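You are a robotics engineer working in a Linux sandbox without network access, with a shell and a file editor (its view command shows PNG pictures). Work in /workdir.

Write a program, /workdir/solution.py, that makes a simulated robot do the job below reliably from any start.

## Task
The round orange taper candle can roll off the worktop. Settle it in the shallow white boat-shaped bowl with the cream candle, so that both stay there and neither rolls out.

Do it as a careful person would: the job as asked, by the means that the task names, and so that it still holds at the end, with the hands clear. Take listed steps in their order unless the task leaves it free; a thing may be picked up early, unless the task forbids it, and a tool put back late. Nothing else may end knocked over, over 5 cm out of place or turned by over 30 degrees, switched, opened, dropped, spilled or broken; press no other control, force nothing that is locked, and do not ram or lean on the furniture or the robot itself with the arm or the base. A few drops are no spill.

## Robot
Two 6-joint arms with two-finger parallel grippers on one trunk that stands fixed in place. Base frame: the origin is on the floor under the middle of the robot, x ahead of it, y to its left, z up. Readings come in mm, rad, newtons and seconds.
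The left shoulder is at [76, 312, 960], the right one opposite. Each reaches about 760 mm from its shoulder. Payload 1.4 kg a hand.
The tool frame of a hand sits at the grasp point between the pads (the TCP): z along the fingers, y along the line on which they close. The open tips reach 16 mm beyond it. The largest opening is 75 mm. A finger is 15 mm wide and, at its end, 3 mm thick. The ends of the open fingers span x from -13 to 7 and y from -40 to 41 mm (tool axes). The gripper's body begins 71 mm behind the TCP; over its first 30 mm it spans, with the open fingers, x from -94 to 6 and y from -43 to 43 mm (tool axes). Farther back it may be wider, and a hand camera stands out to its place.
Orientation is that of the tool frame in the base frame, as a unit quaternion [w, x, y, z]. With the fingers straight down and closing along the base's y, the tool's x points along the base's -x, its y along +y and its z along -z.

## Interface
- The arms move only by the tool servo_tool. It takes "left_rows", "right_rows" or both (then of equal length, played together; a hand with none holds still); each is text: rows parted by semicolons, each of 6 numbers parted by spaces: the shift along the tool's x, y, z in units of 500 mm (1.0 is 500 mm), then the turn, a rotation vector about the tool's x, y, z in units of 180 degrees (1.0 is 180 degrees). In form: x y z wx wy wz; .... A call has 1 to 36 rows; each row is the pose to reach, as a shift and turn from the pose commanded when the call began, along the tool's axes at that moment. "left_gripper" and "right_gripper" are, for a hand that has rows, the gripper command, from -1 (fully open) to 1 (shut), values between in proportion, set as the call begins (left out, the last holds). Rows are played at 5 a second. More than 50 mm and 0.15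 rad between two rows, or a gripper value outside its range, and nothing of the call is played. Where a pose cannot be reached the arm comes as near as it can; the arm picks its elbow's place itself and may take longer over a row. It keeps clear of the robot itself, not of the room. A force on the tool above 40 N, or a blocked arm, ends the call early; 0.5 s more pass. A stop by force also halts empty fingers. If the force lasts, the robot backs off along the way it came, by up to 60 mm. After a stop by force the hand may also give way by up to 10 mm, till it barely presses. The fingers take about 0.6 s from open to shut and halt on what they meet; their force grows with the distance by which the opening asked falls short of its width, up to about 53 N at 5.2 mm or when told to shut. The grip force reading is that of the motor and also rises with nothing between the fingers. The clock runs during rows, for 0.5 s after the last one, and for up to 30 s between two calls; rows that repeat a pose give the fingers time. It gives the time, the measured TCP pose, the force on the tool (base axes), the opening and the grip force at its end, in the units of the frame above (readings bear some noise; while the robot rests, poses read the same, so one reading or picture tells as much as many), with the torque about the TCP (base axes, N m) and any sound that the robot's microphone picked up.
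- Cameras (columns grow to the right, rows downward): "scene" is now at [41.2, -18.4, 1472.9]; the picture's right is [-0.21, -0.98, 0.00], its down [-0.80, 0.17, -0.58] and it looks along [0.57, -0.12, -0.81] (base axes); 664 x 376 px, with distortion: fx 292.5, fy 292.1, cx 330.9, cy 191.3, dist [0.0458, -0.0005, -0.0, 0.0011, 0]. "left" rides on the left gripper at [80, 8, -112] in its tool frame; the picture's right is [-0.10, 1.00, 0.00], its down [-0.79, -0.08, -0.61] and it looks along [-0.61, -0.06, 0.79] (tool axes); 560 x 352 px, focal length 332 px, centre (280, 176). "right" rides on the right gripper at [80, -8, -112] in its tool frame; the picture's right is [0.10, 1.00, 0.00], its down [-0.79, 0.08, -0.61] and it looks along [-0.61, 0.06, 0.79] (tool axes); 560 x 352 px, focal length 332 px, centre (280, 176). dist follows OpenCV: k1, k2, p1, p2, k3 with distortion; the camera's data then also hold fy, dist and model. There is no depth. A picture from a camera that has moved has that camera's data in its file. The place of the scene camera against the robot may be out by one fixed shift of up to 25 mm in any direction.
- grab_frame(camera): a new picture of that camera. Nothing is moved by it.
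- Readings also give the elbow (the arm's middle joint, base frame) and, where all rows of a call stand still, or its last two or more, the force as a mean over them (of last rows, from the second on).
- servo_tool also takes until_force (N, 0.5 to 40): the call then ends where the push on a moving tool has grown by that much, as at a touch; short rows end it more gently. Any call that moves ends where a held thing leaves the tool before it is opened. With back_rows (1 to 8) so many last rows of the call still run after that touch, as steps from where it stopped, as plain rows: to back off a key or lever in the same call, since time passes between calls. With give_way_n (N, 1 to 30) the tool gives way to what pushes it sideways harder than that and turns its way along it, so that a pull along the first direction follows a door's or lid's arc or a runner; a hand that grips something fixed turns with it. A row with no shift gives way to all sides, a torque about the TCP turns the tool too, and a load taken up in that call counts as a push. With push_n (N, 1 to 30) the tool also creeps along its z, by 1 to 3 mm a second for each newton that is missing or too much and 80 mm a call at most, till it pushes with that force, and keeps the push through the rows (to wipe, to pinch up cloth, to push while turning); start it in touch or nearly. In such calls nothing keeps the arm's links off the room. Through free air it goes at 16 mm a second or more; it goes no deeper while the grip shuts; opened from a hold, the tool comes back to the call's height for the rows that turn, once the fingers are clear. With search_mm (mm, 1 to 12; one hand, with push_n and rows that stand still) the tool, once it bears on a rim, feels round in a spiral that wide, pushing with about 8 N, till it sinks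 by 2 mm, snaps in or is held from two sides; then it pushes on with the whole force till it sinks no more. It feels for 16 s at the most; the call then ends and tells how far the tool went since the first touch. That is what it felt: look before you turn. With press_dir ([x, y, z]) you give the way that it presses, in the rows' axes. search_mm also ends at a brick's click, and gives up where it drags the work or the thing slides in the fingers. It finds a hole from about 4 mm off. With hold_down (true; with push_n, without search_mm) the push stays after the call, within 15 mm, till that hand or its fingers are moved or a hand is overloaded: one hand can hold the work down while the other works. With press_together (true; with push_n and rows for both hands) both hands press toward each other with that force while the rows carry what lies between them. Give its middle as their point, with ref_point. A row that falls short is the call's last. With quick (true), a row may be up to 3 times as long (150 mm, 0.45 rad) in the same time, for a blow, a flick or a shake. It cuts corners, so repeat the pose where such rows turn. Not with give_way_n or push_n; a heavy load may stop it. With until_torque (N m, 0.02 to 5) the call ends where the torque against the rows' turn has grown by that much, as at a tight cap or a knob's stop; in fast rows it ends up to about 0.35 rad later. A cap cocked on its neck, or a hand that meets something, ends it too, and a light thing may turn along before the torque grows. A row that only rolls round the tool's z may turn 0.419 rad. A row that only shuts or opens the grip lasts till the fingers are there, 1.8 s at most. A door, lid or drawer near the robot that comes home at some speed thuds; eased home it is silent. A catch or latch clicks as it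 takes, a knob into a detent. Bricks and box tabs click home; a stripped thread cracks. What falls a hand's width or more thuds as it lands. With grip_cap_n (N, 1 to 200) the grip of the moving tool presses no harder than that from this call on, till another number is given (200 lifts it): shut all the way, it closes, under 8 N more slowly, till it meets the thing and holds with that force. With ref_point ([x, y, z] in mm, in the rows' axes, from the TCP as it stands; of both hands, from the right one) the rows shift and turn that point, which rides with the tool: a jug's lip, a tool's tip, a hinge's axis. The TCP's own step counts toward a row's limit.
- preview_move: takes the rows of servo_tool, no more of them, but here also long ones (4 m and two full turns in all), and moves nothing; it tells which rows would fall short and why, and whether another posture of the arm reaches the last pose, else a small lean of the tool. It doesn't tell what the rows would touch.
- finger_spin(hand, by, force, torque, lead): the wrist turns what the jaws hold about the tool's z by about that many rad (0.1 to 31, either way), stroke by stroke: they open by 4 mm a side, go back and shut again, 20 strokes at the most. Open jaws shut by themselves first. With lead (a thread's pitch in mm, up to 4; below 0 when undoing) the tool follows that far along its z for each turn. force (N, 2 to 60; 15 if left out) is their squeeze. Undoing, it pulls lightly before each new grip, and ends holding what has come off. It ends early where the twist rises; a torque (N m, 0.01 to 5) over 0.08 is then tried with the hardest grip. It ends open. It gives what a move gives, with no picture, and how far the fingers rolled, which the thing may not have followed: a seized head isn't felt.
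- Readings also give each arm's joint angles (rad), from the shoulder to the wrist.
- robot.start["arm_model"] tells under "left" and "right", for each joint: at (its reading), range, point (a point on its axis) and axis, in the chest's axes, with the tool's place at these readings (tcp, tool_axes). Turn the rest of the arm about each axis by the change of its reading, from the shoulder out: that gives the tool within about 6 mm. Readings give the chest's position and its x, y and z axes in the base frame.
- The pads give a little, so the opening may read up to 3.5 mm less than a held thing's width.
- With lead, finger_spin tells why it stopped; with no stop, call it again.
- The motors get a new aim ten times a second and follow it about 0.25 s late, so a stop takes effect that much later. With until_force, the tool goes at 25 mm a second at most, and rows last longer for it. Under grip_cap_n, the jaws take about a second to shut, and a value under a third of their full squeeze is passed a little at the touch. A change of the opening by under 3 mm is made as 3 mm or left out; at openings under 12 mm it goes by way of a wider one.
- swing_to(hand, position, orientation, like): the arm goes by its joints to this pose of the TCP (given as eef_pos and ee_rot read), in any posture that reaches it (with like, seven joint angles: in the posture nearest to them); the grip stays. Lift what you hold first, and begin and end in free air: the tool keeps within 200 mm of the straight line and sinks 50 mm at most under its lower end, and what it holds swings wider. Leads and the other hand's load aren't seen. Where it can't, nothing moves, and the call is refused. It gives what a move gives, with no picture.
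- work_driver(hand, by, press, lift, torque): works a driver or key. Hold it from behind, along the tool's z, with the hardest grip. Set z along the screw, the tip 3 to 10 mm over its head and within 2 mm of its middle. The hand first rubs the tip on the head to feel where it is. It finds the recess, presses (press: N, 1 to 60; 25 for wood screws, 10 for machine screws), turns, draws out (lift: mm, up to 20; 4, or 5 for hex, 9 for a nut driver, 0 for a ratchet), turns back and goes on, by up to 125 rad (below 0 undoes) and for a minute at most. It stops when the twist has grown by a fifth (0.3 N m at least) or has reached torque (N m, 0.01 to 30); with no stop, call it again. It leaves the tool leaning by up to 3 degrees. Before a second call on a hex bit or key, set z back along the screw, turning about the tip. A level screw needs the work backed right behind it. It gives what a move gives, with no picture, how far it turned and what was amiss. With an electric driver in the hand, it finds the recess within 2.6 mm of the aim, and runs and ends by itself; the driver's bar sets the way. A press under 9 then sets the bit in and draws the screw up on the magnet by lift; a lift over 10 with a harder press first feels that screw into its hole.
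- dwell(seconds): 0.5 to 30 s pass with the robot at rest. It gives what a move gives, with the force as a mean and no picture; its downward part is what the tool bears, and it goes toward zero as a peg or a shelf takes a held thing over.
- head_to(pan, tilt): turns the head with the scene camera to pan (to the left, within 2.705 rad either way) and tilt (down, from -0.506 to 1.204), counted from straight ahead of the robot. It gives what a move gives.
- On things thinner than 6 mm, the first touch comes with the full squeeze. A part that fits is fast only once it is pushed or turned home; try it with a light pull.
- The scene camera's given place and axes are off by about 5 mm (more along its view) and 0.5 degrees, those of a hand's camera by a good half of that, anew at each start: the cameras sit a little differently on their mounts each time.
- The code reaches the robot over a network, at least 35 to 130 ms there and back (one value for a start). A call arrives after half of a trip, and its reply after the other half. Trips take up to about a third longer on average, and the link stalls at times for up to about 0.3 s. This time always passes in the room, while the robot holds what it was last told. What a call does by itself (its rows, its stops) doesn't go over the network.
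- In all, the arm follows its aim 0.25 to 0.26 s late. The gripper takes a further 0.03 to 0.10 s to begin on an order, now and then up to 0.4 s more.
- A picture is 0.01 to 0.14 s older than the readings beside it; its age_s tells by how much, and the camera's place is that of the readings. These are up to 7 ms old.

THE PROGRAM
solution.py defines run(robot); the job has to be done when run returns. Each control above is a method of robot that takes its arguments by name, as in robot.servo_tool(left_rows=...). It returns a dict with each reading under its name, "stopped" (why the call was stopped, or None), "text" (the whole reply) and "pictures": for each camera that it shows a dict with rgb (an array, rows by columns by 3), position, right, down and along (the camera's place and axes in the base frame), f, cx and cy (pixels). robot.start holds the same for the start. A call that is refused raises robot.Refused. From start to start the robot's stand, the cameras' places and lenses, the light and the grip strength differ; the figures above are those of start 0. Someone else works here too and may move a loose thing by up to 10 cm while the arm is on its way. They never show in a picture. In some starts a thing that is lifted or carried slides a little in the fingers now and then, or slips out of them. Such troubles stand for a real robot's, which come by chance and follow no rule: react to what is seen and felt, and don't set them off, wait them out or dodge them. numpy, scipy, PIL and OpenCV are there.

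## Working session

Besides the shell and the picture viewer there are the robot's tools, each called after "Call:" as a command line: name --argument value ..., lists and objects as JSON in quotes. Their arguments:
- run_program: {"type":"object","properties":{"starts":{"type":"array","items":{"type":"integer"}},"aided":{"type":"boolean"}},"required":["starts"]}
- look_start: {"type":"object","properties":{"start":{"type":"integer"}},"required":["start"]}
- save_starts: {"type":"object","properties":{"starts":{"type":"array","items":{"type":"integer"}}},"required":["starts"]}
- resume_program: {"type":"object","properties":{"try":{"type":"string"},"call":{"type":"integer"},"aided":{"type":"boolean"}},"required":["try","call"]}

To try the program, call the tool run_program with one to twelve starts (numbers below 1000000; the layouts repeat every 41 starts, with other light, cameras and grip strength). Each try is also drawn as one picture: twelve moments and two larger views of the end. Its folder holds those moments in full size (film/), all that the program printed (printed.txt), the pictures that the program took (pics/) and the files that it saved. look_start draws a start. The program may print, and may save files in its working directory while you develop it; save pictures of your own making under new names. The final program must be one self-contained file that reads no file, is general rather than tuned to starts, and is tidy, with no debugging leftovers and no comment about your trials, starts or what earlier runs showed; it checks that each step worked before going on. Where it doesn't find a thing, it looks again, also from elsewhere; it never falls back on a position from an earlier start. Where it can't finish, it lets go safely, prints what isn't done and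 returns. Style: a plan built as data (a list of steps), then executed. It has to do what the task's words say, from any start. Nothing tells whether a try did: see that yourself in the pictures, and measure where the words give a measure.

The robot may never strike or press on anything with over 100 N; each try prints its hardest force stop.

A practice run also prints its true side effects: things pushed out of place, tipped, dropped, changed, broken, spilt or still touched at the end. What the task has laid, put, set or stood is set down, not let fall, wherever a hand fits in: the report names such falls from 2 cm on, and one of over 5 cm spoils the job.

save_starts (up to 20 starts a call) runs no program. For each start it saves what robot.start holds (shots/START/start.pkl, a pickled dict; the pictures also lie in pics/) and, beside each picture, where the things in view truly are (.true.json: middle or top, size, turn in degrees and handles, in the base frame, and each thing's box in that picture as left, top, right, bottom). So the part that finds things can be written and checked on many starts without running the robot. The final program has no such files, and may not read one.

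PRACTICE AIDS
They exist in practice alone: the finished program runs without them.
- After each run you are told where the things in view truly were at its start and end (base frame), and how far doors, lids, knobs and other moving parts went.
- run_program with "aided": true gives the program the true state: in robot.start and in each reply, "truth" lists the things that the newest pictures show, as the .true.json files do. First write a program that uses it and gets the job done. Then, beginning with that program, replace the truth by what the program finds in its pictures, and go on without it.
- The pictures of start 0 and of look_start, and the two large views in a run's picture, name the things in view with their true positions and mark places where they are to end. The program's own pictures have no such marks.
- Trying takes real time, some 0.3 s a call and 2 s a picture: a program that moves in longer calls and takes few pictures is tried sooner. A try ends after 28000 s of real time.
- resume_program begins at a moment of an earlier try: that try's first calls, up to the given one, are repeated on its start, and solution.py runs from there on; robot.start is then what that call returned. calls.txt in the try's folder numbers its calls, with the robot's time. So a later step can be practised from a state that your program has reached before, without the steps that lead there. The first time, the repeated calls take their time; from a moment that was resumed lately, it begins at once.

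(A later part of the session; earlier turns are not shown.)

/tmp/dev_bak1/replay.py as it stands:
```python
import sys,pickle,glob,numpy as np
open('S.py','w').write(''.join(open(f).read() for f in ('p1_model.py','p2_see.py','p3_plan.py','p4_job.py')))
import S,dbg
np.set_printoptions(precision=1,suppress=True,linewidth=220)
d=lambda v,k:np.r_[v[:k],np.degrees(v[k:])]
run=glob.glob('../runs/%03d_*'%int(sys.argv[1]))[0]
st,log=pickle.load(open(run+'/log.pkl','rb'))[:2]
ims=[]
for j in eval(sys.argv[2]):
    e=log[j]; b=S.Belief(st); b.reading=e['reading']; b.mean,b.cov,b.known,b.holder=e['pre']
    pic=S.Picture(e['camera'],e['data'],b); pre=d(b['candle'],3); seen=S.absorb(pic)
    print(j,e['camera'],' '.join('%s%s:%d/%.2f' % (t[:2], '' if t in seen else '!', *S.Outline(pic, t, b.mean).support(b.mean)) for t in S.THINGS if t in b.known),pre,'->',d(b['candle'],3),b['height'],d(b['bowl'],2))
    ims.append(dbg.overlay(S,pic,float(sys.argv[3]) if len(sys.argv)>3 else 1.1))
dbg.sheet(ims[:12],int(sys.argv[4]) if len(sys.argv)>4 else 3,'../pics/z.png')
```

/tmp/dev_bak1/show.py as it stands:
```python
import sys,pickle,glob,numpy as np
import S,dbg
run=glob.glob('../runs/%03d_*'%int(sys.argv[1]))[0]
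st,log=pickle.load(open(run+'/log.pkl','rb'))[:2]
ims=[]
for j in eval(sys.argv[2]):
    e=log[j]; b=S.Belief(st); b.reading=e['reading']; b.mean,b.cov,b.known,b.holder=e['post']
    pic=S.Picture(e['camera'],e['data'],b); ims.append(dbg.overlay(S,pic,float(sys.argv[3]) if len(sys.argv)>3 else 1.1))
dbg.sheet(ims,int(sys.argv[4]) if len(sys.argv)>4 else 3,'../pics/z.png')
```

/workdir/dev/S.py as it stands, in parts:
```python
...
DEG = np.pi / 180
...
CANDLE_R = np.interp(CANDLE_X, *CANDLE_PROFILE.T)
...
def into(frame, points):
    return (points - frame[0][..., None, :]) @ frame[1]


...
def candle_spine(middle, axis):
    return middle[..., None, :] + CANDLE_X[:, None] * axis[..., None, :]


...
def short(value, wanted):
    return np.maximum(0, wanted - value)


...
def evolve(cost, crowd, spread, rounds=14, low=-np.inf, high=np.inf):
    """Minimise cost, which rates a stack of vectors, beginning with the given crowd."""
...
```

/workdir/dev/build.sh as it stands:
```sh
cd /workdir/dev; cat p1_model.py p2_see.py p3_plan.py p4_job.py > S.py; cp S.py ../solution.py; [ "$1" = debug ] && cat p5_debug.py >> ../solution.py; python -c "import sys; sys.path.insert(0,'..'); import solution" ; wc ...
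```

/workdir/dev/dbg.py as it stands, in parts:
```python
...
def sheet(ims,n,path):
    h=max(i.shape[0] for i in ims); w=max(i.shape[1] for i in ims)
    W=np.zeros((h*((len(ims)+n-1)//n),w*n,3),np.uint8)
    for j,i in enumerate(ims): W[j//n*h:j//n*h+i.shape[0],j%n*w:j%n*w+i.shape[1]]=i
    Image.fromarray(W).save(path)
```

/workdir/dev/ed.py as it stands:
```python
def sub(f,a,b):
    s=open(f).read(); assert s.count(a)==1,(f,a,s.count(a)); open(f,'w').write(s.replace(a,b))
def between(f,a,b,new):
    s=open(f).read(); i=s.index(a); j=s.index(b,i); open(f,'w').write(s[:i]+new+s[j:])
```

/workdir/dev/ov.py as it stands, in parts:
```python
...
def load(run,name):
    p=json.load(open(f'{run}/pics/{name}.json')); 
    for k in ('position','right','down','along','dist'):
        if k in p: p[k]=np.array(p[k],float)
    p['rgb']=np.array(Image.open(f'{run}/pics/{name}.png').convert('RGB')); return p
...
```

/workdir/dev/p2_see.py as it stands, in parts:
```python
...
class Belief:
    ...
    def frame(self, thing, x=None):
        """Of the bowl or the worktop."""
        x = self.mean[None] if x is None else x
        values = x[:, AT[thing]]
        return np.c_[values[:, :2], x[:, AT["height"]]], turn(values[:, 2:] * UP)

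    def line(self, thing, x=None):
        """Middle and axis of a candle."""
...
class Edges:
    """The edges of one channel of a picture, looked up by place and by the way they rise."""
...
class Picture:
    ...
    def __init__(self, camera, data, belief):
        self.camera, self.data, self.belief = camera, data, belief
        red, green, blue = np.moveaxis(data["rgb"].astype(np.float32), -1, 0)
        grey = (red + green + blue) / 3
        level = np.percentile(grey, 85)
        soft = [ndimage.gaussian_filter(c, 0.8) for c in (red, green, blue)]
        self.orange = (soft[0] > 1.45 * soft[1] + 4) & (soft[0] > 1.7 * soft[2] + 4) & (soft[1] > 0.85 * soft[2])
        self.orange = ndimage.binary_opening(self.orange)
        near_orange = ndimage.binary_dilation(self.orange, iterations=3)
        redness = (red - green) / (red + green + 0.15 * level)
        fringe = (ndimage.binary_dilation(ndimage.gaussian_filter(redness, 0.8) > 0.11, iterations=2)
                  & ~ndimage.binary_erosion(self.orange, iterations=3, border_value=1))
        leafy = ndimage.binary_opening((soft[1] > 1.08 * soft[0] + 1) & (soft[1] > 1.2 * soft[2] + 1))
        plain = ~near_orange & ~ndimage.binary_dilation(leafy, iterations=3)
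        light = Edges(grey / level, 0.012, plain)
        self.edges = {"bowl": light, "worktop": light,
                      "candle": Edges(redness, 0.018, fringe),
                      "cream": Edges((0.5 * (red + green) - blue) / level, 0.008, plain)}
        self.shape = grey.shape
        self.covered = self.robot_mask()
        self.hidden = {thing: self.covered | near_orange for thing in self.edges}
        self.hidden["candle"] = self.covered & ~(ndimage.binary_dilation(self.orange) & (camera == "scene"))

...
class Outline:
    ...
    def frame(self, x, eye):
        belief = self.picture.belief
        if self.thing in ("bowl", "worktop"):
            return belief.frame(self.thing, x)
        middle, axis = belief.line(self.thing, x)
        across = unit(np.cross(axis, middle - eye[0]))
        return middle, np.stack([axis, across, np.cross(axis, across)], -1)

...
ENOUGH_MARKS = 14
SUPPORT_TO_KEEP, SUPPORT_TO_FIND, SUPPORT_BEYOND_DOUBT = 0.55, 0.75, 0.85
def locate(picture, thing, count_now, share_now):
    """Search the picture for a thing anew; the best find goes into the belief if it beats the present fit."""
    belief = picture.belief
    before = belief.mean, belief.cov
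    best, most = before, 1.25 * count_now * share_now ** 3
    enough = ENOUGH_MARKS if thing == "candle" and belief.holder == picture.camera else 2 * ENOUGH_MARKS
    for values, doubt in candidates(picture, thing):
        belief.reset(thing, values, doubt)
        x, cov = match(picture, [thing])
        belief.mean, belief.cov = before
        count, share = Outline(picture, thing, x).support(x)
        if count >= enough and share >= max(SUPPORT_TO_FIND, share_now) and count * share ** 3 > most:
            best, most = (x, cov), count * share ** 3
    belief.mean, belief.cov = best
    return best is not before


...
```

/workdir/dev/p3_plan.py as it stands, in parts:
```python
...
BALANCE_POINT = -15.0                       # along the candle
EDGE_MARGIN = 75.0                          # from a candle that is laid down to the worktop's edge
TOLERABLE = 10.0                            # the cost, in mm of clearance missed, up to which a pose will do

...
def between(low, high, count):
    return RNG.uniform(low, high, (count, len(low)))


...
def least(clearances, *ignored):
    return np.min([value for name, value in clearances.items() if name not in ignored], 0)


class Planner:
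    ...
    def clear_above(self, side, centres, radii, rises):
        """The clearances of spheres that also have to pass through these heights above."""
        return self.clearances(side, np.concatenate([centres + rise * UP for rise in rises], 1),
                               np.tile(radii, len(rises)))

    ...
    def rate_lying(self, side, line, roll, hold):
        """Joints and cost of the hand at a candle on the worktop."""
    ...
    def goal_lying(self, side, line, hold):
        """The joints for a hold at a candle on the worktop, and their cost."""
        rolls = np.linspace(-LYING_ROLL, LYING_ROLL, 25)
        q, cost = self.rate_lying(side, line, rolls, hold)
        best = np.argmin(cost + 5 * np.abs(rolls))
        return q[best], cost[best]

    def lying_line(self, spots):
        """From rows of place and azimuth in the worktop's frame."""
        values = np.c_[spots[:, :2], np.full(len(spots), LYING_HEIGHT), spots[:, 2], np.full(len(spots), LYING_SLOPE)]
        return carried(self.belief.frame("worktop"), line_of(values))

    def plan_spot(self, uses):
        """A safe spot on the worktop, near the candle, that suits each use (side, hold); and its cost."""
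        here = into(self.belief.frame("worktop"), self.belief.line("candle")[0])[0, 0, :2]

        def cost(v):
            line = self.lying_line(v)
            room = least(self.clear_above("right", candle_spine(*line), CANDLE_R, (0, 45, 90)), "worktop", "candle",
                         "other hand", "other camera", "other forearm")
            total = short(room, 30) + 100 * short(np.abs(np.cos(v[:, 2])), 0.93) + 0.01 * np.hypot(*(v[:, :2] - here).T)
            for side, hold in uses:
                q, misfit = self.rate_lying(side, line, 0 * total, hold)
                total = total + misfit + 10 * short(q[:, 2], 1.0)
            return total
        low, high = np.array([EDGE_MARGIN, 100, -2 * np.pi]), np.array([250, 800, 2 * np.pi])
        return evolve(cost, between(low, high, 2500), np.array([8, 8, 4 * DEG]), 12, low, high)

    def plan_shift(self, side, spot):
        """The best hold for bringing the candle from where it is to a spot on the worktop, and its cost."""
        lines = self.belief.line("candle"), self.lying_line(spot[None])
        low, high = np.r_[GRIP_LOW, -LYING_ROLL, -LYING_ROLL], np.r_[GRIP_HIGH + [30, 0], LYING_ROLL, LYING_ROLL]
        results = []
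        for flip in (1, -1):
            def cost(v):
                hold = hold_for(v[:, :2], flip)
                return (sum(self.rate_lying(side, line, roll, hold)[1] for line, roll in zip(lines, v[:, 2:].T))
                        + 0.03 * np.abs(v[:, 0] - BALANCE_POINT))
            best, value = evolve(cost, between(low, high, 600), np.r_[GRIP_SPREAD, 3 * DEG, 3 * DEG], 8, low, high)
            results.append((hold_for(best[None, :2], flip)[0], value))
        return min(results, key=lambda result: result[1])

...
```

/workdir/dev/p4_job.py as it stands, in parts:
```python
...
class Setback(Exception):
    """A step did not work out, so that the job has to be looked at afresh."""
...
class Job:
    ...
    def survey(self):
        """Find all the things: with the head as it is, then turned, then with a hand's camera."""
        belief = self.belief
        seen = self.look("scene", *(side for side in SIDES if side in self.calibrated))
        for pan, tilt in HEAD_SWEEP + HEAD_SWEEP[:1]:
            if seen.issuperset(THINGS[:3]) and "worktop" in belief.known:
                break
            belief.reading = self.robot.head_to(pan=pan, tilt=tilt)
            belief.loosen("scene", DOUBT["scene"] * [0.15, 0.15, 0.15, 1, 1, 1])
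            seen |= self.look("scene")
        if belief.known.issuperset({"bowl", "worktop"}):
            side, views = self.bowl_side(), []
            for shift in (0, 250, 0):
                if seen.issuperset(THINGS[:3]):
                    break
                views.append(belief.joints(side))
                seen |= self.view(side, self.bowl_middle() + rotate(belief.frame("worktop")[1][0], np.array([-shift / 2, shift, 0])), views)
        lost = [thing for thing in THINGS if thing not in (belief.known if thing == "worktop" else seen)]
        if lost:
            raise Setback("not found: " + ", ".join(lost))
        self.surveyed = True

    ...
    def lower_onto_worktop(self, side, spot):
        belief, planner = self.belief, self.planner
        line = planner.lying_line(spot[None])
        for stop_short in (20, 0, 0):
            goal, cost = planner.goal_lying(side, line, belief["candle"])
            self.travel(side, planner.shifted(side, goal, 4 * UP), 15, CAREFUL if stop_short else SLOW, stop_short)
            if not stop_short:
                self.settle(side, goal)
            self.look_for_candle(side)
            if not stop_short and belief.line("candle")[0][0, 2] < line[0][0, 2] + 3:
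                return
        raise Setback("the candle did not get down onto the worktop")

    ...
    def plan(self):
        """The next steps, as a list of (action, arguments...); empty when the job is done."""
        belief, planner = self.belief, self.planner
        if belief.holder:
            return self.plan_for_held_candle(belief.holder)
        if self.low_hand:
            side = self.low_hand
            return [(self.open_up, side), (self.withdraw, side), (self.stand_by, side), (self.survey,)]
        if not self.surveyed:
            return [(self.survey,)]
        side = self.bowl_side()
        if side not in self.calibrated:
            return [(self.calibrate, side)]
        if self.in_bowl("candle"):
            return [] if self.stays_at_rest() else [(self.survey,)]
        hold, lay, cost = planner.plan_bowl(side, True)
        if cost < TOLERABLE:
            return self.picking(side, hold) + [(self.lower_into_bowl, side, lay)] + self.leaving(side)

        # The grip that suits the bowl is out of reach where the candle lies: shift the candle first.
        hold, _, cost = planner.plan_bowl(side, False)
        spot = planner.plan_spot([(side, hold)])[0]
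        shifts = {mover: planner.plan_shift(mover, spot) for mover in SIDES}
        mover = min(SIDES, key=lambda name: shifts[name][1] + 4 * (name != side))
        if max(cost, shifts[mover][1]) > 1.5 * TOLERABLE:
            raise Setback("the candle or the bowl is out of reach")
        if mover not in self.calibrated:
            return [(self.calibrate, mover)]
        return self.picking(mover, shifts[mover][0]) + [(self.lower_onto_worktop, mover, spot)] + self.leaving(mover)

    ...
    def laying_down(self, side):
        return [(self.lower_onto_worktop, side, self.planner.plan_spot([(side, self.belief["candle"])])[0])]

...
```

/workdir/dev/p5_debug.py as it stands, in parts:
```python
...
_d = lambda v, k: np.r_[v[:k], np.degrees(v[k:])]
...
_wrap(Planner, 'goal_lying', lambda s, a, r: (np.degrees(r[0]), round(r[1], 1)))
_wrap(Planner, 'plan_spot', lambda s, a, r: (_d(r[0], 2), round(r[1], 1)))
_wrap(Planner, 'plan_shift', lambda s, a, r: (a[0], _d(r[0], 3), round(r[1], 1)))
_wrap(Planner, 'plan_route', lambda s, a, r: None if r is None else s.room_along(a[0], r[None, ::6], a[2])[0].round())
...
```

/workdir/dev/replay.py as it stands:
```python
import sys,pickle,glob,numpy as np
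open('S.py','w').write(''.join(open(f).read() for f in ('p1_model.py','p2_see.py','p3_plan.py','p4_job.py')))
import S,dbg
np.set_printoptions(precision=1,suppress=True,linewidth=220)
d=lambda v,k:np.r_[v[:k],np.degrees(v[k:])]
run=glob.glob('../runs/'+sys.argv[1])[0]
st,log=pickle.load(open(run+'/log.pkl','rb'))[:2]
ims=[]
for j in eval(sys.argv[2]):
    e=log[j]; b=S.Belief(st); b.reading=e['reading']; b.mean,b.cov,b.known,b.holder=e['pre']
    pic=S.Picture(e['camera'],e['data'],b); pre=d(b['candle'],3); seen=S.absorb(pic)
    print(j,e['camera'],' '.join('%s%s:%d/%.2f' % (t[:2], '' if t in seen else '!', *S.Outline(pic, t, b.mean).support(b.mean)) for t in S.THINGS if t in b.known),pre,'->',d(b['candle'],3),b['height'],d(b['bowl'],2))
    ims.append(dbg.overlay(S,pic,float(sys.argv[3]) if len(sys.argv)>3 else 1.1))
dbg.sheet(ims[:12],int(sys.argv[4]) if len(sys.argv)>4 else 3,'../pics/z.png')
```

```bash
cd /workdir/dev && cat dbg.py show.py; time python replay.py 008_start5 "[12,14,16,20]" 1.6 2
```

```text
import numpy as np, cv2
from PIL import Image
def overlay(S,pic,s=1.5,crop=None,things=None):
    b=pic.belief; im=pic.data['rgb'].copy(); im[pic.covered]=(im[pic.covered]*.7+[0,0,50]).astype(np.uint8)
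    im=cv2.resize(im,None,fx=s,fy=s,interpolation=cv2.INTER_CUBIC)
    for t in things or b.known:
        o=S.Outline(pic,t,b.mean); uv=o.pixels(b.mean[None])[0][0]; off,_,d,sh=(p[0] for p in o.compare(b.mean[None]))
        for (u,v),e,k in zip(uv,np.linalg.norm(off,axis=1),sh):
            if abs(u)<3e3 and abs(v)<3e3: cv2.circle(im,(int((u+.5)*s),int((v+.5)*s)),1,(0,255,0) if k and e<2 else (255,0,0) if k else (255,255,0),-1)
    if crop is not None: x,y,w,h=[int(c*s) for c in crop]; x=max(x,0);y=max(y,0); im=im[y:y+h,x:x+w]
    return im
def sheet(ims,n,path):
    h=max(i.shape[0] for i in ims); w=max(i.shape[1] for i in ims)
    W=np.zeros((h*((len(ims)+n-1)//n),w*n,3),np.uint8)
    for j,i in enumerate(ims): W[j//n*h:j//n*h+i.shape[0],j%n*w:j%n*w+i.shape[1]]=i
    Image.fromarray(W).save(path)
import sys,pickle,glob,numpy as np
import S,dbg
run=glob.glob('../runs/'+sys.argv[1])[0]
st,log=pickle.load(open(run+'/log.pkl','rb'))[:2]
ims=[]
for j in eval(sys.argv[2]):
    e=log[j]; b=S.Belief(st); b.reading=e['reading']; b.mean,b.cov,b.known,b.holder=e['post']
    pic=S.Picture(e['camera'],e['data'],b); ims.append(dbg.overlay(S,pic,float(sys.argv[3]) if len(sys.argv)>3 else 1.1))
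dbg.sheet(ims,int(sys.argv[4]) if len(sys.argv)>4 else 3,'../pics/z.png')
12 right bo:26/0.88 ca:26/0.92 cr!:0/0.00 wo!:0/0.00 [ 24.2   0.   -9.7   0.  -39.6] -> [ 23.9   0.1 -10.3   0.3 -40. ] [926.2] [ 633.  -159.8   52.2]
14 right bo:25/0.96 ca:30/0.90 cr!:12/0.75 wo!:0/0.00 [ 24.4   0.2  -9.9   0.4 -39.1] -> [ -2.    0.4   8.6  -0.8 -43.5] [926.6] [ 633.5 -159.5   52.1]
16 right bo:25/0.92 ca:27/0.89 cr!:14/0.64 wo!:0/0.00 [ 25.3  -0.1  -2.2   0.2 -40.7] -> [ 23.4   1.   -5.7   0.4 -39.7] [925.8] [ 634.5 -159.4   52.1]
20 right bo:23/0.91 ca:28/0.82 cr:18/0.94 wo!:0/0.00 [ 24.7   0.8  -6.9   0.5 -40. ] -> [ 25.    0.8  -7.1   0.6 -39.5] [925.7] [ 634.5 -159.4   52. ]
real	0m9.084s
user	0m10.591s
sys	0m0.296s
```

```bash
cd /workdir/dev && cat > raw.py <<'E'
import sys,pickle,glob,numpy as np,cv2,dbg
ims=[]
for spec in sys.argv[1:]:
    r,idx=spec.split(':')
    st,log=pickle.load(open(glob.glob('../runs/'+r)[0]+'/log.pkl','rb'))[:2]
    for j in eval(idx): ims.append(cv2.resize(log[j]['data']['rgb'],None,fx=1.1,fy=1.1,interpolation=cv2.INTER_CUBIC))
dbg.sheet(ims,3,'../pics/z.png')
E
python raw.py "008_start5:[4,8,10,14,20,24]" "008_start0:[4,10,14]"
```

```text
(no output)
```

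View /workdir/pics/z.png

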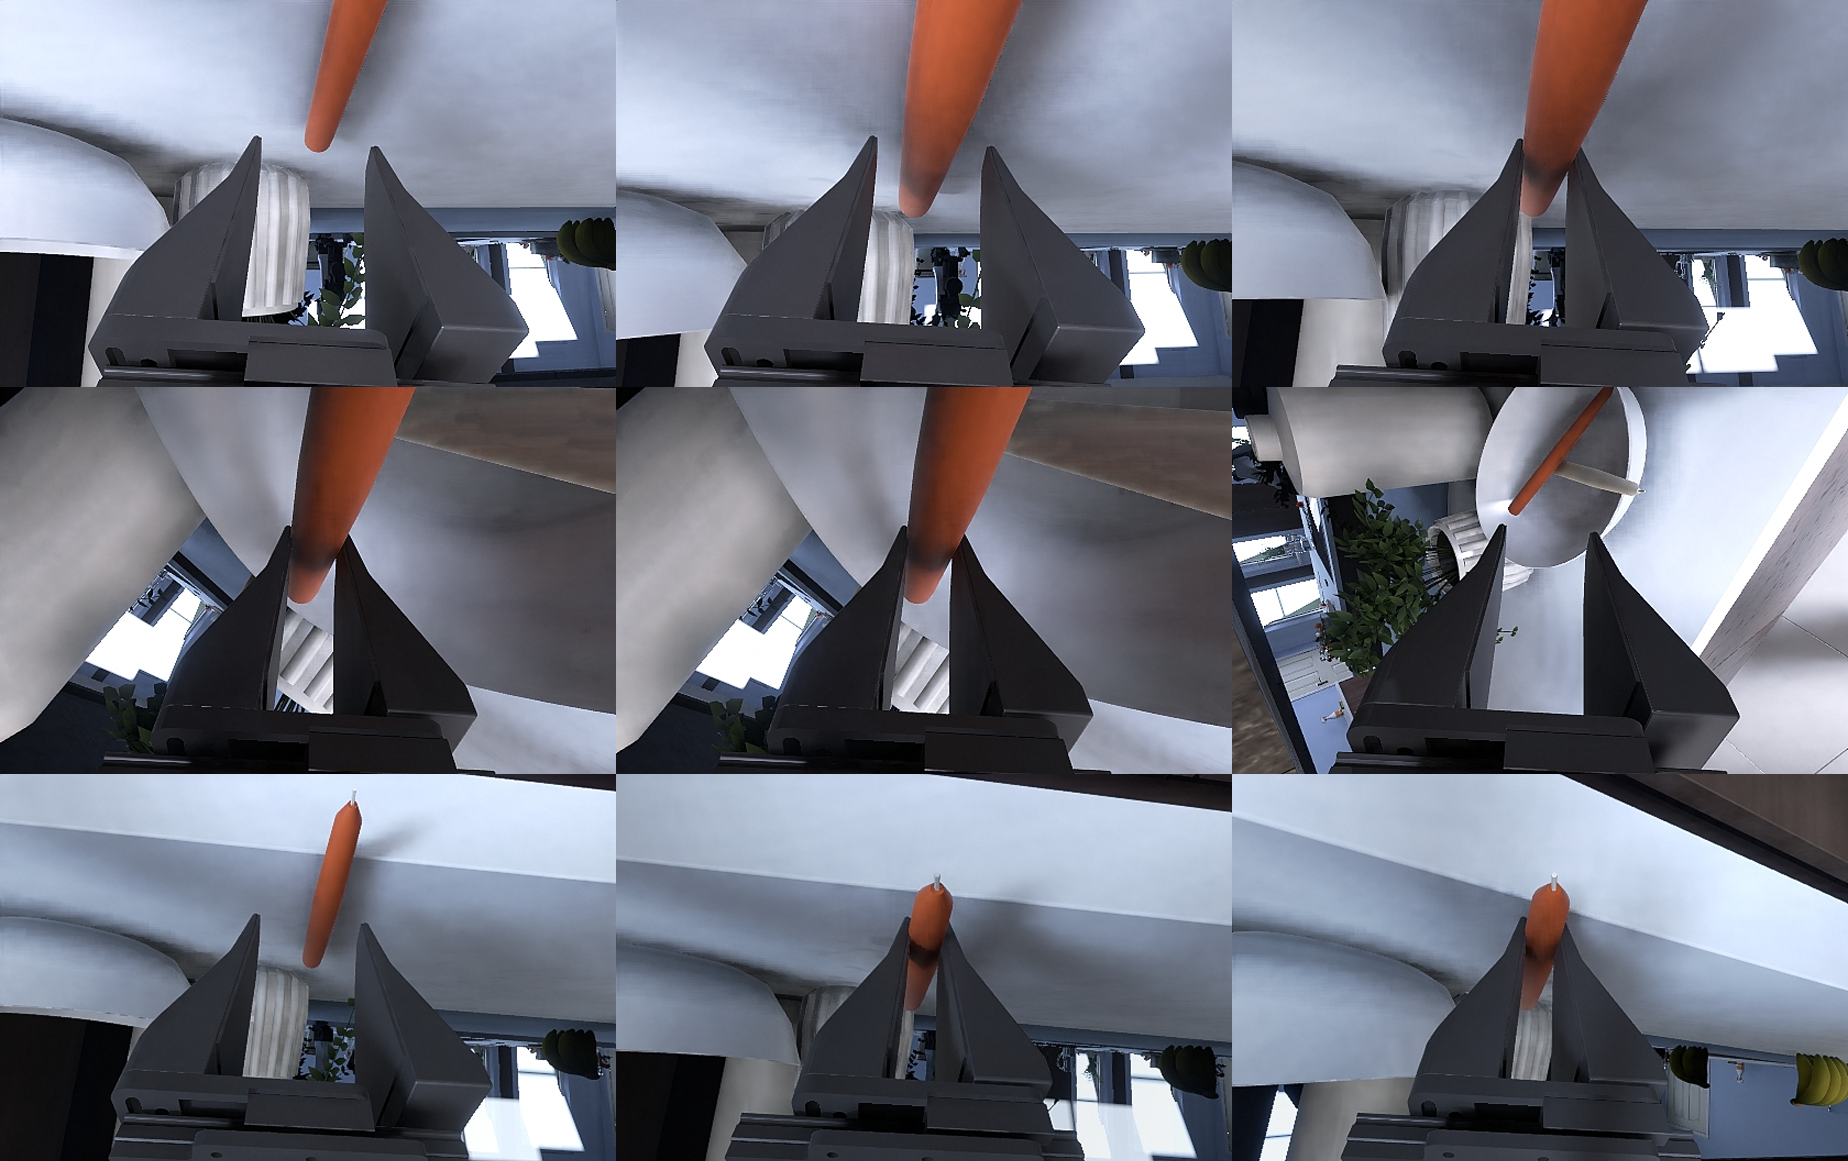

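```bash
cd /workdir/dev && cat t_scene.py; python - <<'E'
from ed import *
sub('p2_see.py','''        fringe = (ndimage.binary_dilation(ndimage.gaussian_filter(redness, 0.8) > 0.11, iterations=2)
''','''        fringe = (ndimage.binary_dilation(ndimage.gaussian_filter(redness, 0.8) > 0.11, iterations=2 if camera == "scene" else 6)
''')
sub('p2_see.py','"candle": Edges(redness, 0.018, fringe),','"candle": Edges(redness - (camera != "scene") * 0.4 * blue / level, 0.018, fringe),')
E
python replay.py 008_start5 "[4,8,10,12,14,16,18,20,22,24]" 1.1 3
```

```text
import sys,pickle,json,time,numpy as np
open('S.py','w').write(open('p1_model.py').read()+open('p2_see.py').read())
import S,dbg
np.set_printoptions(precision=1,suppress=True,linewidth=190)
ims=[]
for i in eval(sys.argv[1]):
    st=pickle.load(open(f'../shots/{i}/start.pkl','rb')); T=json.load(open(f'../shots/{i}/pics/000_scene.true.json'))['things']
    t=time.time(); b=S.Belief(st); pic=S.Picture('scene',st['pictures']['scene'],b); seen=S.absorb(pic)
    d=lambda v,k:np.r_[v[:k],np.degrees(v[k:])]
    c=T[1]['centre']; rel=np.r_[b['bowl'][:2],0]
    print(i,len(seen),'h',b['height'],'bowl',d(b['bowl'],2)-[c[0],c[1],0],'cand',d(b['candle'],3)-[*rel,0,0],'cream',d(b['cream'],3),'wt',d(b['worktop'],2)-rel,[round(float(S.Outline(pic,t,b.mean).support(b.mean)[1]),2) for t in ('candle','bowl','cream','worktop')],round(time.time()-t,1))
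    ims.append(dbg.overlay(S,pic,1.5,(100,50,400,280)))
dbg.sheet(ims[:6],3,'../pics/z.png')
4 right bo:21/0.90 ca:40/1.00 cr!:0/0.00 wo!:0/0.00 [473.8  93.    8.7 181.   -1.4] -> [466.9  97.2   8.5 180.7  -1.4] [925.8] [ 633.5 -158.1   52.7]
8 right bo!:13/0.38 ca:47/0.98 cr!:0/0.00 wo!:0/0.00 [467.3  97.9   8.6 180.6  -1.4] -> [468.7  96.2   8.5 180.3  -1.3] [925.7] [ 633.3 -158.6   52.6]
10 right bo!:18/0.28 ca:26/1.00 cr!:0/0.00 wo!:0/0.00 [ 29.1   0.  -14.4   0.  -40. ] -> [ 29.4   0.1 -13.7   0.1 -40. ] [926.1] [ 633.1 -158.6   52.5]
12 right bo:26/0.88 ca:26/1.00 cr!:0/0.00 wo!:0/0.00 [ 24.2   0.   -9.7   0.  -39.6] -> [ 24.    0.1 -10.6   0.2 -40. ] [926.2] [ 632.9 -159.8   52.2]
14 right bo:25/0.96 ca:27/1.00 cr!:13/0.69 wo!:0/0.00 [ 24.4   0.2  -9.9   0.4 -39.1] -> [ 24.7   0.5 -10.9   0.3 -40.2] [926.2] [ 633.4 -159.4   52.1]
16 right bo:25/0.92 ca:27/1.00 cr!:14/0.64 wo!:0/0.00 [ 25.3  -0.1  -2.2   0.2 -40.7] -> [ 23.4   0.8  -6.    0.4 -39.8] [925.7] [ 634.6 -159.4   52.1]
18 right bo:24/0.92 ca:28/1.00 cr!:15/0.60 wo!:0/0.00 [ 24.    1.   -6.2   0.4 -40. ] -> [ 24.    0.7  -6.2   0.5 -39.8] [925.7] [ 634.7 -159.2   52.1]
20 right bo:23/0.91 ca:28/1.00 cr:18/1.00 wo!:0/0.00 [ 24.7   0.8  -6.9   0.5 -40. ] -> [ 25.    0.7  -7.3   0.6 -39.6] [925.7] [ 634.5 -159.4   52. ]
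22 right bo:16/0.75 ca:26/1.00 cr:22/0.82 wo!:0/0.00 [ 25.1   0.6  -7.8   0.7 -39.3] -> [ 24.7   0.3  -7.8   0.7 -38.5] [925.7] [ 634.6 -158.9   52. ]
24 right bo:53/0.98 ca:60/1.00 cr:47/0.77 wo:17/0.94 [ 649.6 -167.8   52.1 -126.1    3.3] -> [ 652.4 -170.1   48.6 -121.8    0. ] [925.8] [ 635.2 -157.1   52.2]
```

View /workdir/pics/z.png

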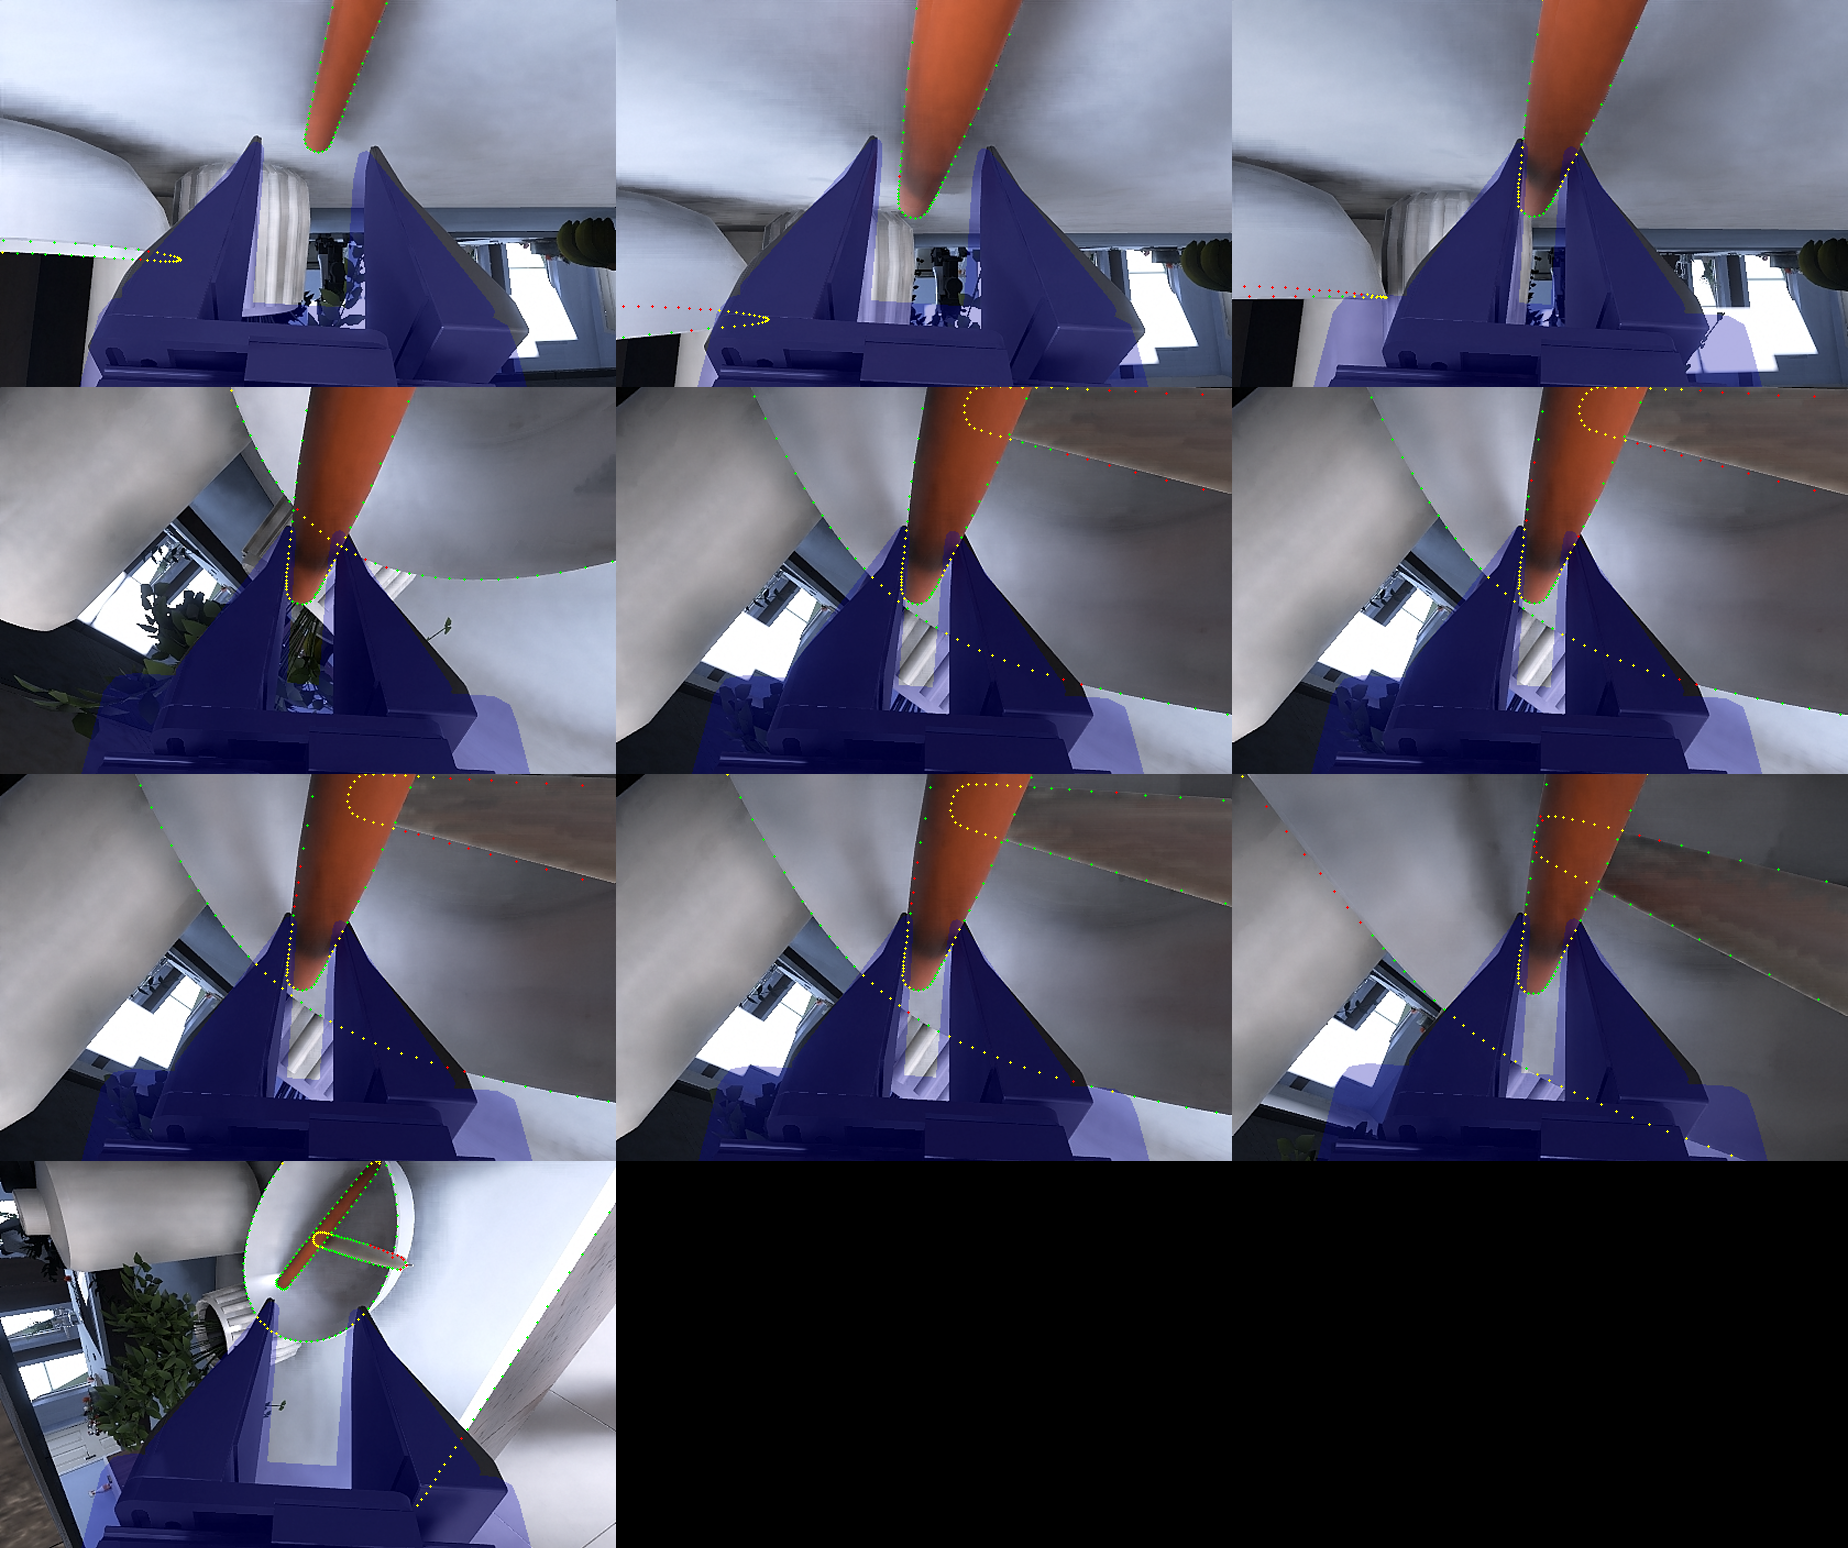

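```bash
cd /workdir/dev && python - <<'E'
from ed import *
between('p2_see.py','        redness = (red - green)','        leafy = ','''        redness = (red - green) / (red + green + 0.15 * level)
        close_up = camera != "scene"    # close up, the candle's shaded flank looks dark rather than red
        fringe = (ndimage.binary_dilation(ndimage.gaussian_filter(redness, 0.8) > 0.11, iterations=6 if close_up else 2)
                  & ~ndimage.binary_erosion(self.orange, iterations=3, border_value=1))
''')
sub('p2_see.py','Edges(redness - (camera != "scene") * 0.4 * blue / level, 0.018, fringe)','Edges(redness - close_up * 0.4 * blue / level, 0.018, fringe)')
sub('p2_see.py','~(ndimage.binary_dilation(self.orange) & (camera == "scene"))','(close_up | ~ndimage.binary_dilation(self.orange))')
sub('p2_see.py','if count >= enough and share >= max(SUPPORT_TO_FIND, share_now) and count * share ** 3 > most:','if count >= enough and share >= needed and count * share ** 3 > most:')
sub('p2_see.py','''    enough = ENOUGH_MARKS if thing''','''    needed = max(SUPPORT_TO_FIND, share_now + 0.1 if count_now >= ENOUGH_MARKS else 0)
    enough = ENOUGH_MARKS if thing''')
between('p3_plan.py','    def plan_spot(self, uses):','    def plan_shift','''    def room_at(self, spots):
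        """The clearance of a candle that comes down onto these spots."""
        room = self.clear_above("right", candle_spine(*self.lying_line(spots)), CANDLE_R, (0, 45, 90))
        return least(room, "worktop", "candle", "other hand", "other camera", "other forearm")

    def plan_spot(self, side, hold):
        """A safe spot on the worktop, near the candle and square to the edge, that suits this hold."""
        here = into(self.belief.frame("worktop"), self.belief.line("candle")[0])[0, 0, :2]

        def cost(v):
            q, misfit = self.rate_lying(side, self.lying_line(v), np.zeros(len(v)), hold)
            return (misfit + 10 * short(q[:, 2], 1.0) + short(self.room_at(v), SPOT_ROOM)
                    + 100 * short(np.abs(np.cos(v[:, 2])), 0.93) + 0.01 * np.hypot(*(v[:, :2] - here).T))
        low, high = np.array([EDGE_MARGIN, 100, -2 * np.pi]), np.array([250, 800, 2 * np.pi])
        return evolve(cost, between(low, high, 2500), np.array([8, 8, 4 * DEG]), 12, low, high)[0]

''')
sub('p3_plan.py','''EDGE_MARGIN = 75.0                          # from a candle that is laid down to the worktop's edge
''','''EDGE_MARGIN, SPOT_ROOM = 75.0, 30.0         # from a candle that is laid down: to the edge, to other things
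''')
sub('p4_job.py','spot = planner.plan_spot([(side, hold)])[0]','spot = planner.plan_spot(side, hold)')
sub('p4_job.py','self.planner.plan_spot([(side, self.belief["candle"])])[0])]','self.planner.plan_spot(side, self.belief["candle"]))]')
sub('p4_job.py','''            goal, cost = planner.goal_lying(side, line, belief["candle"])
''','''            if planner.room_at(spot[None])[0] < SPOT_ROOM / 4:
                raise Setback("the spot for the candle is not free")
            goal = planner.goal_lying(side, line, belief["candle"])[0]
''')
sub('p4_job.py','''        if lost:
''','''        if lost:
            belief.known.difference_update(lost)
''')
sub('p5_debug.py',"(_d(r[0], 2), round(r[1], 1)))\n_wrap(Planner, 'plan_shift'","_d(r, 2))\n_wrap(Planner, 'plan_shift'")
E
sh build.sh debug; awk 'length>120{print FILENAME": "FNR": "length}' p[1-4]*.py; python t_scene.py "range(0,40)" | cut -c1-230
```

```text
1369 S.py
p2_see.py: 454: 121
p3_plan.py: 222: 127
p3_plan.py: 231: 121
p3_plan.py: 239: 121
p4_job.py: 175: 140
p4_job.py: 207: 122
0 4 h [932.7] bowl [-2.6  1.2 52.4] cand [-164.4  251.9    8.6  181.    -1.4] cream [-50.7  29.3  64.5 145.9  24.3] wt [-233.2 -175.9    0.2] [1.0, 0.97, 0.98, 0.95] 6.5
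1 4 h [929.5] bowl [-5.5 17.1 51.4] cand [-161.8  253.7    8.6  180.5   -1.4] cream [-50.3  28.4  64.  145.8  24.3] wt [-234.8 -174.2   -0.3] [0.97, 0.96, 0.98, 0.97] 5.9
2 4 h [929.9] bowl [-3.1 20.5 52.2] cand [-164.4  253.     8.6  181.    -1.4] cream [-50.2  28.6  64.  145.6  24.5] wt [-233.9 -175.6    0.2] [0.98, 0.99, 1.0, 0.97] 5.6
3 4 h [928.8] bowl [ 3.  12.5 51.4] cand [-162.   251.1    8.6  180.8   -1.4] cream [-50.5  27.8  64.3 145.6  24.4] wt [-232.8 -176.5   -0.1] [1.0, 0.99, 0.98, 0.95] 5.9
4 4 h [927.6] bowl [ 6.2 -6.7 52.1] cand [-161.9  253.5    8.6  180.5   -1.4] cream [-50.4  28.5  64.1 145.1  24.5] wt [-234.4 -174.    -0.3] [0.97, 0.96, 0.98, 0.97] 5.7
5 4 h [925.6] bowl [10.2 -1.  51.4] cand [-165.1  253.1    8.6  180.9   -1.4] cream [-50.6  28.3  64.3 146.3  24.5] wt [-234.  -176.2    0.2] [0.97, 0.95, 0.98, 0.97] 5.5
6 4 h [929.3] bowl [10.   7.2 51.6] cand [-161.1  255.5    8.6  180.2   -1.4] cream [-51.   29.1  64.2 146.   24.4] wt [-236.  -173.4   -0.5] [0.98, 0.95, 0.98, 0.95] 6.1
7 4 h [933.6] bowl [-17.5   0.1  52.5] cand [-162.4  253.5    8.6 -179.5   -1.4] cream [-49.6  28.7  64.3 144.7  24.8] wt [-233.7 -175.9   -0.1] [0.98, 0.97, 1.0, 0.97] 6.3
8 4 h [928.7] bowl [13.7 -5.7 52. ] cand [-163.5  252.4    8.6 -179.4   -1.4] cream [-50.   28.6  64.  145.3  24.4] wt [-234.2 -176.3   -0.1] [0.98, 0.95, 1.0, 0.97] 6.5
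9 4 h [940.8] bowl [14.2 -0.9 50. ] cand [-159.3  251.     8.6 -179.4   -1.4] cream [-51.3  26.5  63.5 146.6  24. ] wt [-232.8 -172.8   -0.6] [0.98, 0.91, 1.0, 0.98] 6.0
10 4 h [928.2] bowl [-13.3   1.1  52.1] cand [-163.5  251.     8.6  180.8   -1.4] cream [-51.2  29.2  64.3 145.3  24.2] wt [-232.6 -175.4   -0.1] [0.98, 0.95, 0.98, 1.0] 6.0
11 4 h [919.5] bowl [ 1.  11.9 52.1] cand [-163.7  257.4    8.6 -179.9   -1.4] cream [-50.2  30.6  64.8 144.9  24.7] wt [-238.1 -173.9   -0.5] [0.97, 0.96, 0.98, 0.96] 5.7
12 4 h [927.7] bowl [10.8 23.6 52.5] cand [-165.1  250.8    8.6 -178.8   -1.4] cream [-50.2  28.6  64.1 145.2  24.6] wt [-232.6 -176.7    0.3] [0.97, 0.96, 1.0, 1.0] 6.3
13 4 h [930.6] bowl [ 4.4 12.7 52.5] cand [-162.6  252.6    8.6 -179.6   -1.4] cream [-49.3  29.2  64.3 144.6  24.3] wt [-235.1 -173.9   -0.5] [0.95, 0.95, 0.98, 0.97] 5.9
14 4 h [931.] bowl [-15.4  -7.6  52.9] cand [-164.7  252.9    8.6 -179.2   -1.4] cream [-50.8  29.4  64.2 145.   24.5] wt [-234.1 -176.5    0.1] [0.97, 0.95, 1.0, 0.94] 6.2
15 4 h [935.9] bowl [11.6 -1.1 53.3] cand [-168.7  250.8    8.6 -178.5   -1.4] cream [-49.9  29.1  64.2 144.2  24.7] wt [-231.9 -177.4    0.7] [0.95, 0.96, 0.98, 0.94] 5.7
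16 4 h [928.8] bowl [ 3.6 12.8 52.5] cand [-162.9  254.     8.6 -179.7   -1.4] cream [-50.6  29.5  64.  144.1  24.5] wt [-235.1 -173.8   -0.3] [0.95, 0.95, 0.98, 0.92] 5.9
17 4 h [931.4] bowl [13.3  6.4 52.1] cand [-162.7  252.7    8.6 -179.3   -1.4] cream [-50.2  28.9  64.1 145.   24.5] wt [-233.7 -175.4   -0.1] [0.97, 0.97, 1.0, 0.88] 6.3
18 4 h [930.6] bowl [ -2.2 -10.   52.2] cand [-165.1  256.2    8.6  180.5   -1.4] cream [-49.5  29.9  64.2 145.2  24.5] wt [-236.7 -174.4   -0.2] [0.97, 0.97, 0.98, 0.94] 6.0
19 4 h [927.2] bowl [-17.   -5.2  52.4] cand [-163.4  253.6    8.6 -179.4   -1.4] cream [-49.6  29.5  64.3 145.3  24.6] wt [-234.  -174.1   -0.1] [0.98, 0.96, 1.0, 1.0] 6.4
20 4 h [929.5] bowl [ 5.9 18.8 53.4] cand [-166.2  253.     8.6 -179.2   -1.4] cream [-50.6  29.5  63.9 144.7  24.7] wt [-234.8 -178.6    0.3] [0.97, 0.96, 1.0, 0.97] 6.5
21 4 h [931.2] bowl [14.1  3.9 52. ] cand [-162.4  253.4    8.6  180.4   -1.4] cream [-49.   28.7  64.2 145.1  24.5] wt [-234.4 -175.    -0.3] [0.94, 0.94, 1.0, 0.91] 6.3
22 4 h [931.4] bowl [-6.4  8.5 53.3] cand [-167.3  249.5    8.6 -179.    -1.4] cream [-50.4  29.3  64.1 144.4  24.5] wt [-233.  -180.2    0.4] [0.97, 0.95, 1.0, 0.97] 6.4
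23 4 h [931.] bowl [-15.4  12.   53.3] cand [-166.5  251.9    8.6 -178.9   -1.4] cream [-49.7  29.7  64.2 144.8  24.6] wt [-233.6 -178.4    0.4] [0.98, 0.96, 1.0, 0.95] 6.5
24 4 h [931.1] bowl [ -5.1 -14.9  53.4] cand [-168.2  252.3    8.6 -178.9   -1.4] cream [-49.   31.   65.  143.8  24.8] wt [-233.7 -177.4    0.3] [0.98, 0.95, 1.0, 0.89] 5.9
25 4 h [928.7] bowl [-4.9 16.6 52.7] cand [-163.6  253.4    8.6  180.7   -1.4] cream [-50.3  28.4  64.1 145.4  24.7] wt [-233.6 -176.     0.1] [0.97, 0.96, 1.0, 0.97] 6.3
26 4 h [926.2] bowl [-4.3  9.8 52. ] cand [-161.8  254.2    8.6  180.3   -1.4] cream [-51.1  28.8  64.2 145.4  24.5] wt [-235.7 -174.1   -0.4] [0.95, 0.95, 1.0, 1.0] 6.2
27 4 h [924.4] bowl [ 9.  22.  52.4] cand [-164.7  253.1    8.6 -179.3   -1.4] cream [-51.3  29.8  64.5 145.1  24.5] wt [-234.9 -177.1    0.1] [0.97, 0.94, 1.0, 0.94] 6.5
28 4 h [931.5] bowl [12.  14.6 51.9] cand [-163.7  253.5    8.6  180.9   -1.4] cream [-51.3  29.4  64.  146.   23.9] wt [-235.3 -174.4   -0.1] [0.98, 0.95, 1.0, 0.91] 6.2
29 4 h [928.1] bowl [ 9.6 18.1 52.6] cand [-166.8  251.     8.6  181.    -1.4] cream [-49.6  28.9  64.1 144.8  24.6] wt [-232.9 -177.8    0.2] [0.95, 0.95, 1.0, 0.98] 6.1
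30 4 h [930.9] bowl [17.8 -5.8 52.3] cand [-164.2  254.4    8.6 -179.3   -1.4] cream [-49.7  29.3  64.1 145.4  24.5] wt [-234.9 -176.3    0.1] [1.0, 0.99, 0.98, 0.89] 6.3
31 4 h [934.4] bowl [ 7.8  5.4 52.4] cand [-164.9  254.5    8.6 -179.7   -1.4] cream [-50.8  30.   64.  144.7  24.4] wt [-237.3 -175.4   -0.4] [0.97, 0.96, 0.98, 0.95] 6.0
32 4 h [925.] bowl [19.  -3.9 52.4] cand [-164.5  253.9    8.6 -179.3   -1.4] cream [-50.   29.7  64.4 145.3  24.5] wt [-235.8 -174.9   -0.1] [0.95, 0.94, 1.0, 0.97] 5.8
33 4 h [929.9] bowl [ 1.4 13.6 52.5] cand [-166.1  250.5    8.6  180.8   -1.4] cream [-51.   30.3  64.9 144.6  24.8] wt [-233.4 -176.2   -0. ] [0.95, 0.94, 0.98, 0.98] 6.2
34 4 h [932.6] bowl [ 7.7 -7.8 52.9] cand [-164.9  252.4    8.6  180.7   -1.4] cream [-51.   31.   65.3 144.1  24.8] wt [-234.8 -176.5   -0. ] [0.97, 0.94, 0.98, 0.97] 6.0
35 4 h [930.5] bowl [-8.7 17.1 51.9] cand [-164.6  253.9    8.6  181.    -1.4] cream [-50.7  29.3  64.2 145.8  24.4] wt [-234.8 -175.1    0.1] [0.94, 0.97, 1.0, 0.97] 6.2
36 4 h [930.7] bowl [-7.6 14.6 52.3] cand [-165.4  252.3    8.6  181.    -1.4] cream [-50.8  28.5  64.2 145.3  24.2] wt [-233.2 -177.     0.3] [0.97, 0.97, 1.0, 0.97] 6.0
37 4 h [930.1] bowl [  6.8 -14.2  52.2] cand [-161.8  252.2    8.6  180.5   -1.4] cream [-50.8  28.5  64.1 144.9  24.5] wt [-234.2 -175.5   -0.3] [0.97, 0.94, 1.0, 0.97] 6.2
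38 4 h [936.2] bowl [-0.3 -5.4 52.8] cand [-165.5  254.5    8.6  180.8   -1.4] cream [-49.1  29.7  64.1 145.   24.5] wt [-235.4 -175.2    0. ] [0.98, 0.97, 1.0, 0.94] 6.1
39 4 h [923.3] bowl [ 2.4 15.5 54.5] cand [-167.6  253.8    8.6 -179.1   -1.4] cream [-52.7  32.6  65.9 143.6  25.1] wt [-235.3 -179.6    0.4] [0.98, 0.95, 0.97, 0.95] 6.3
```

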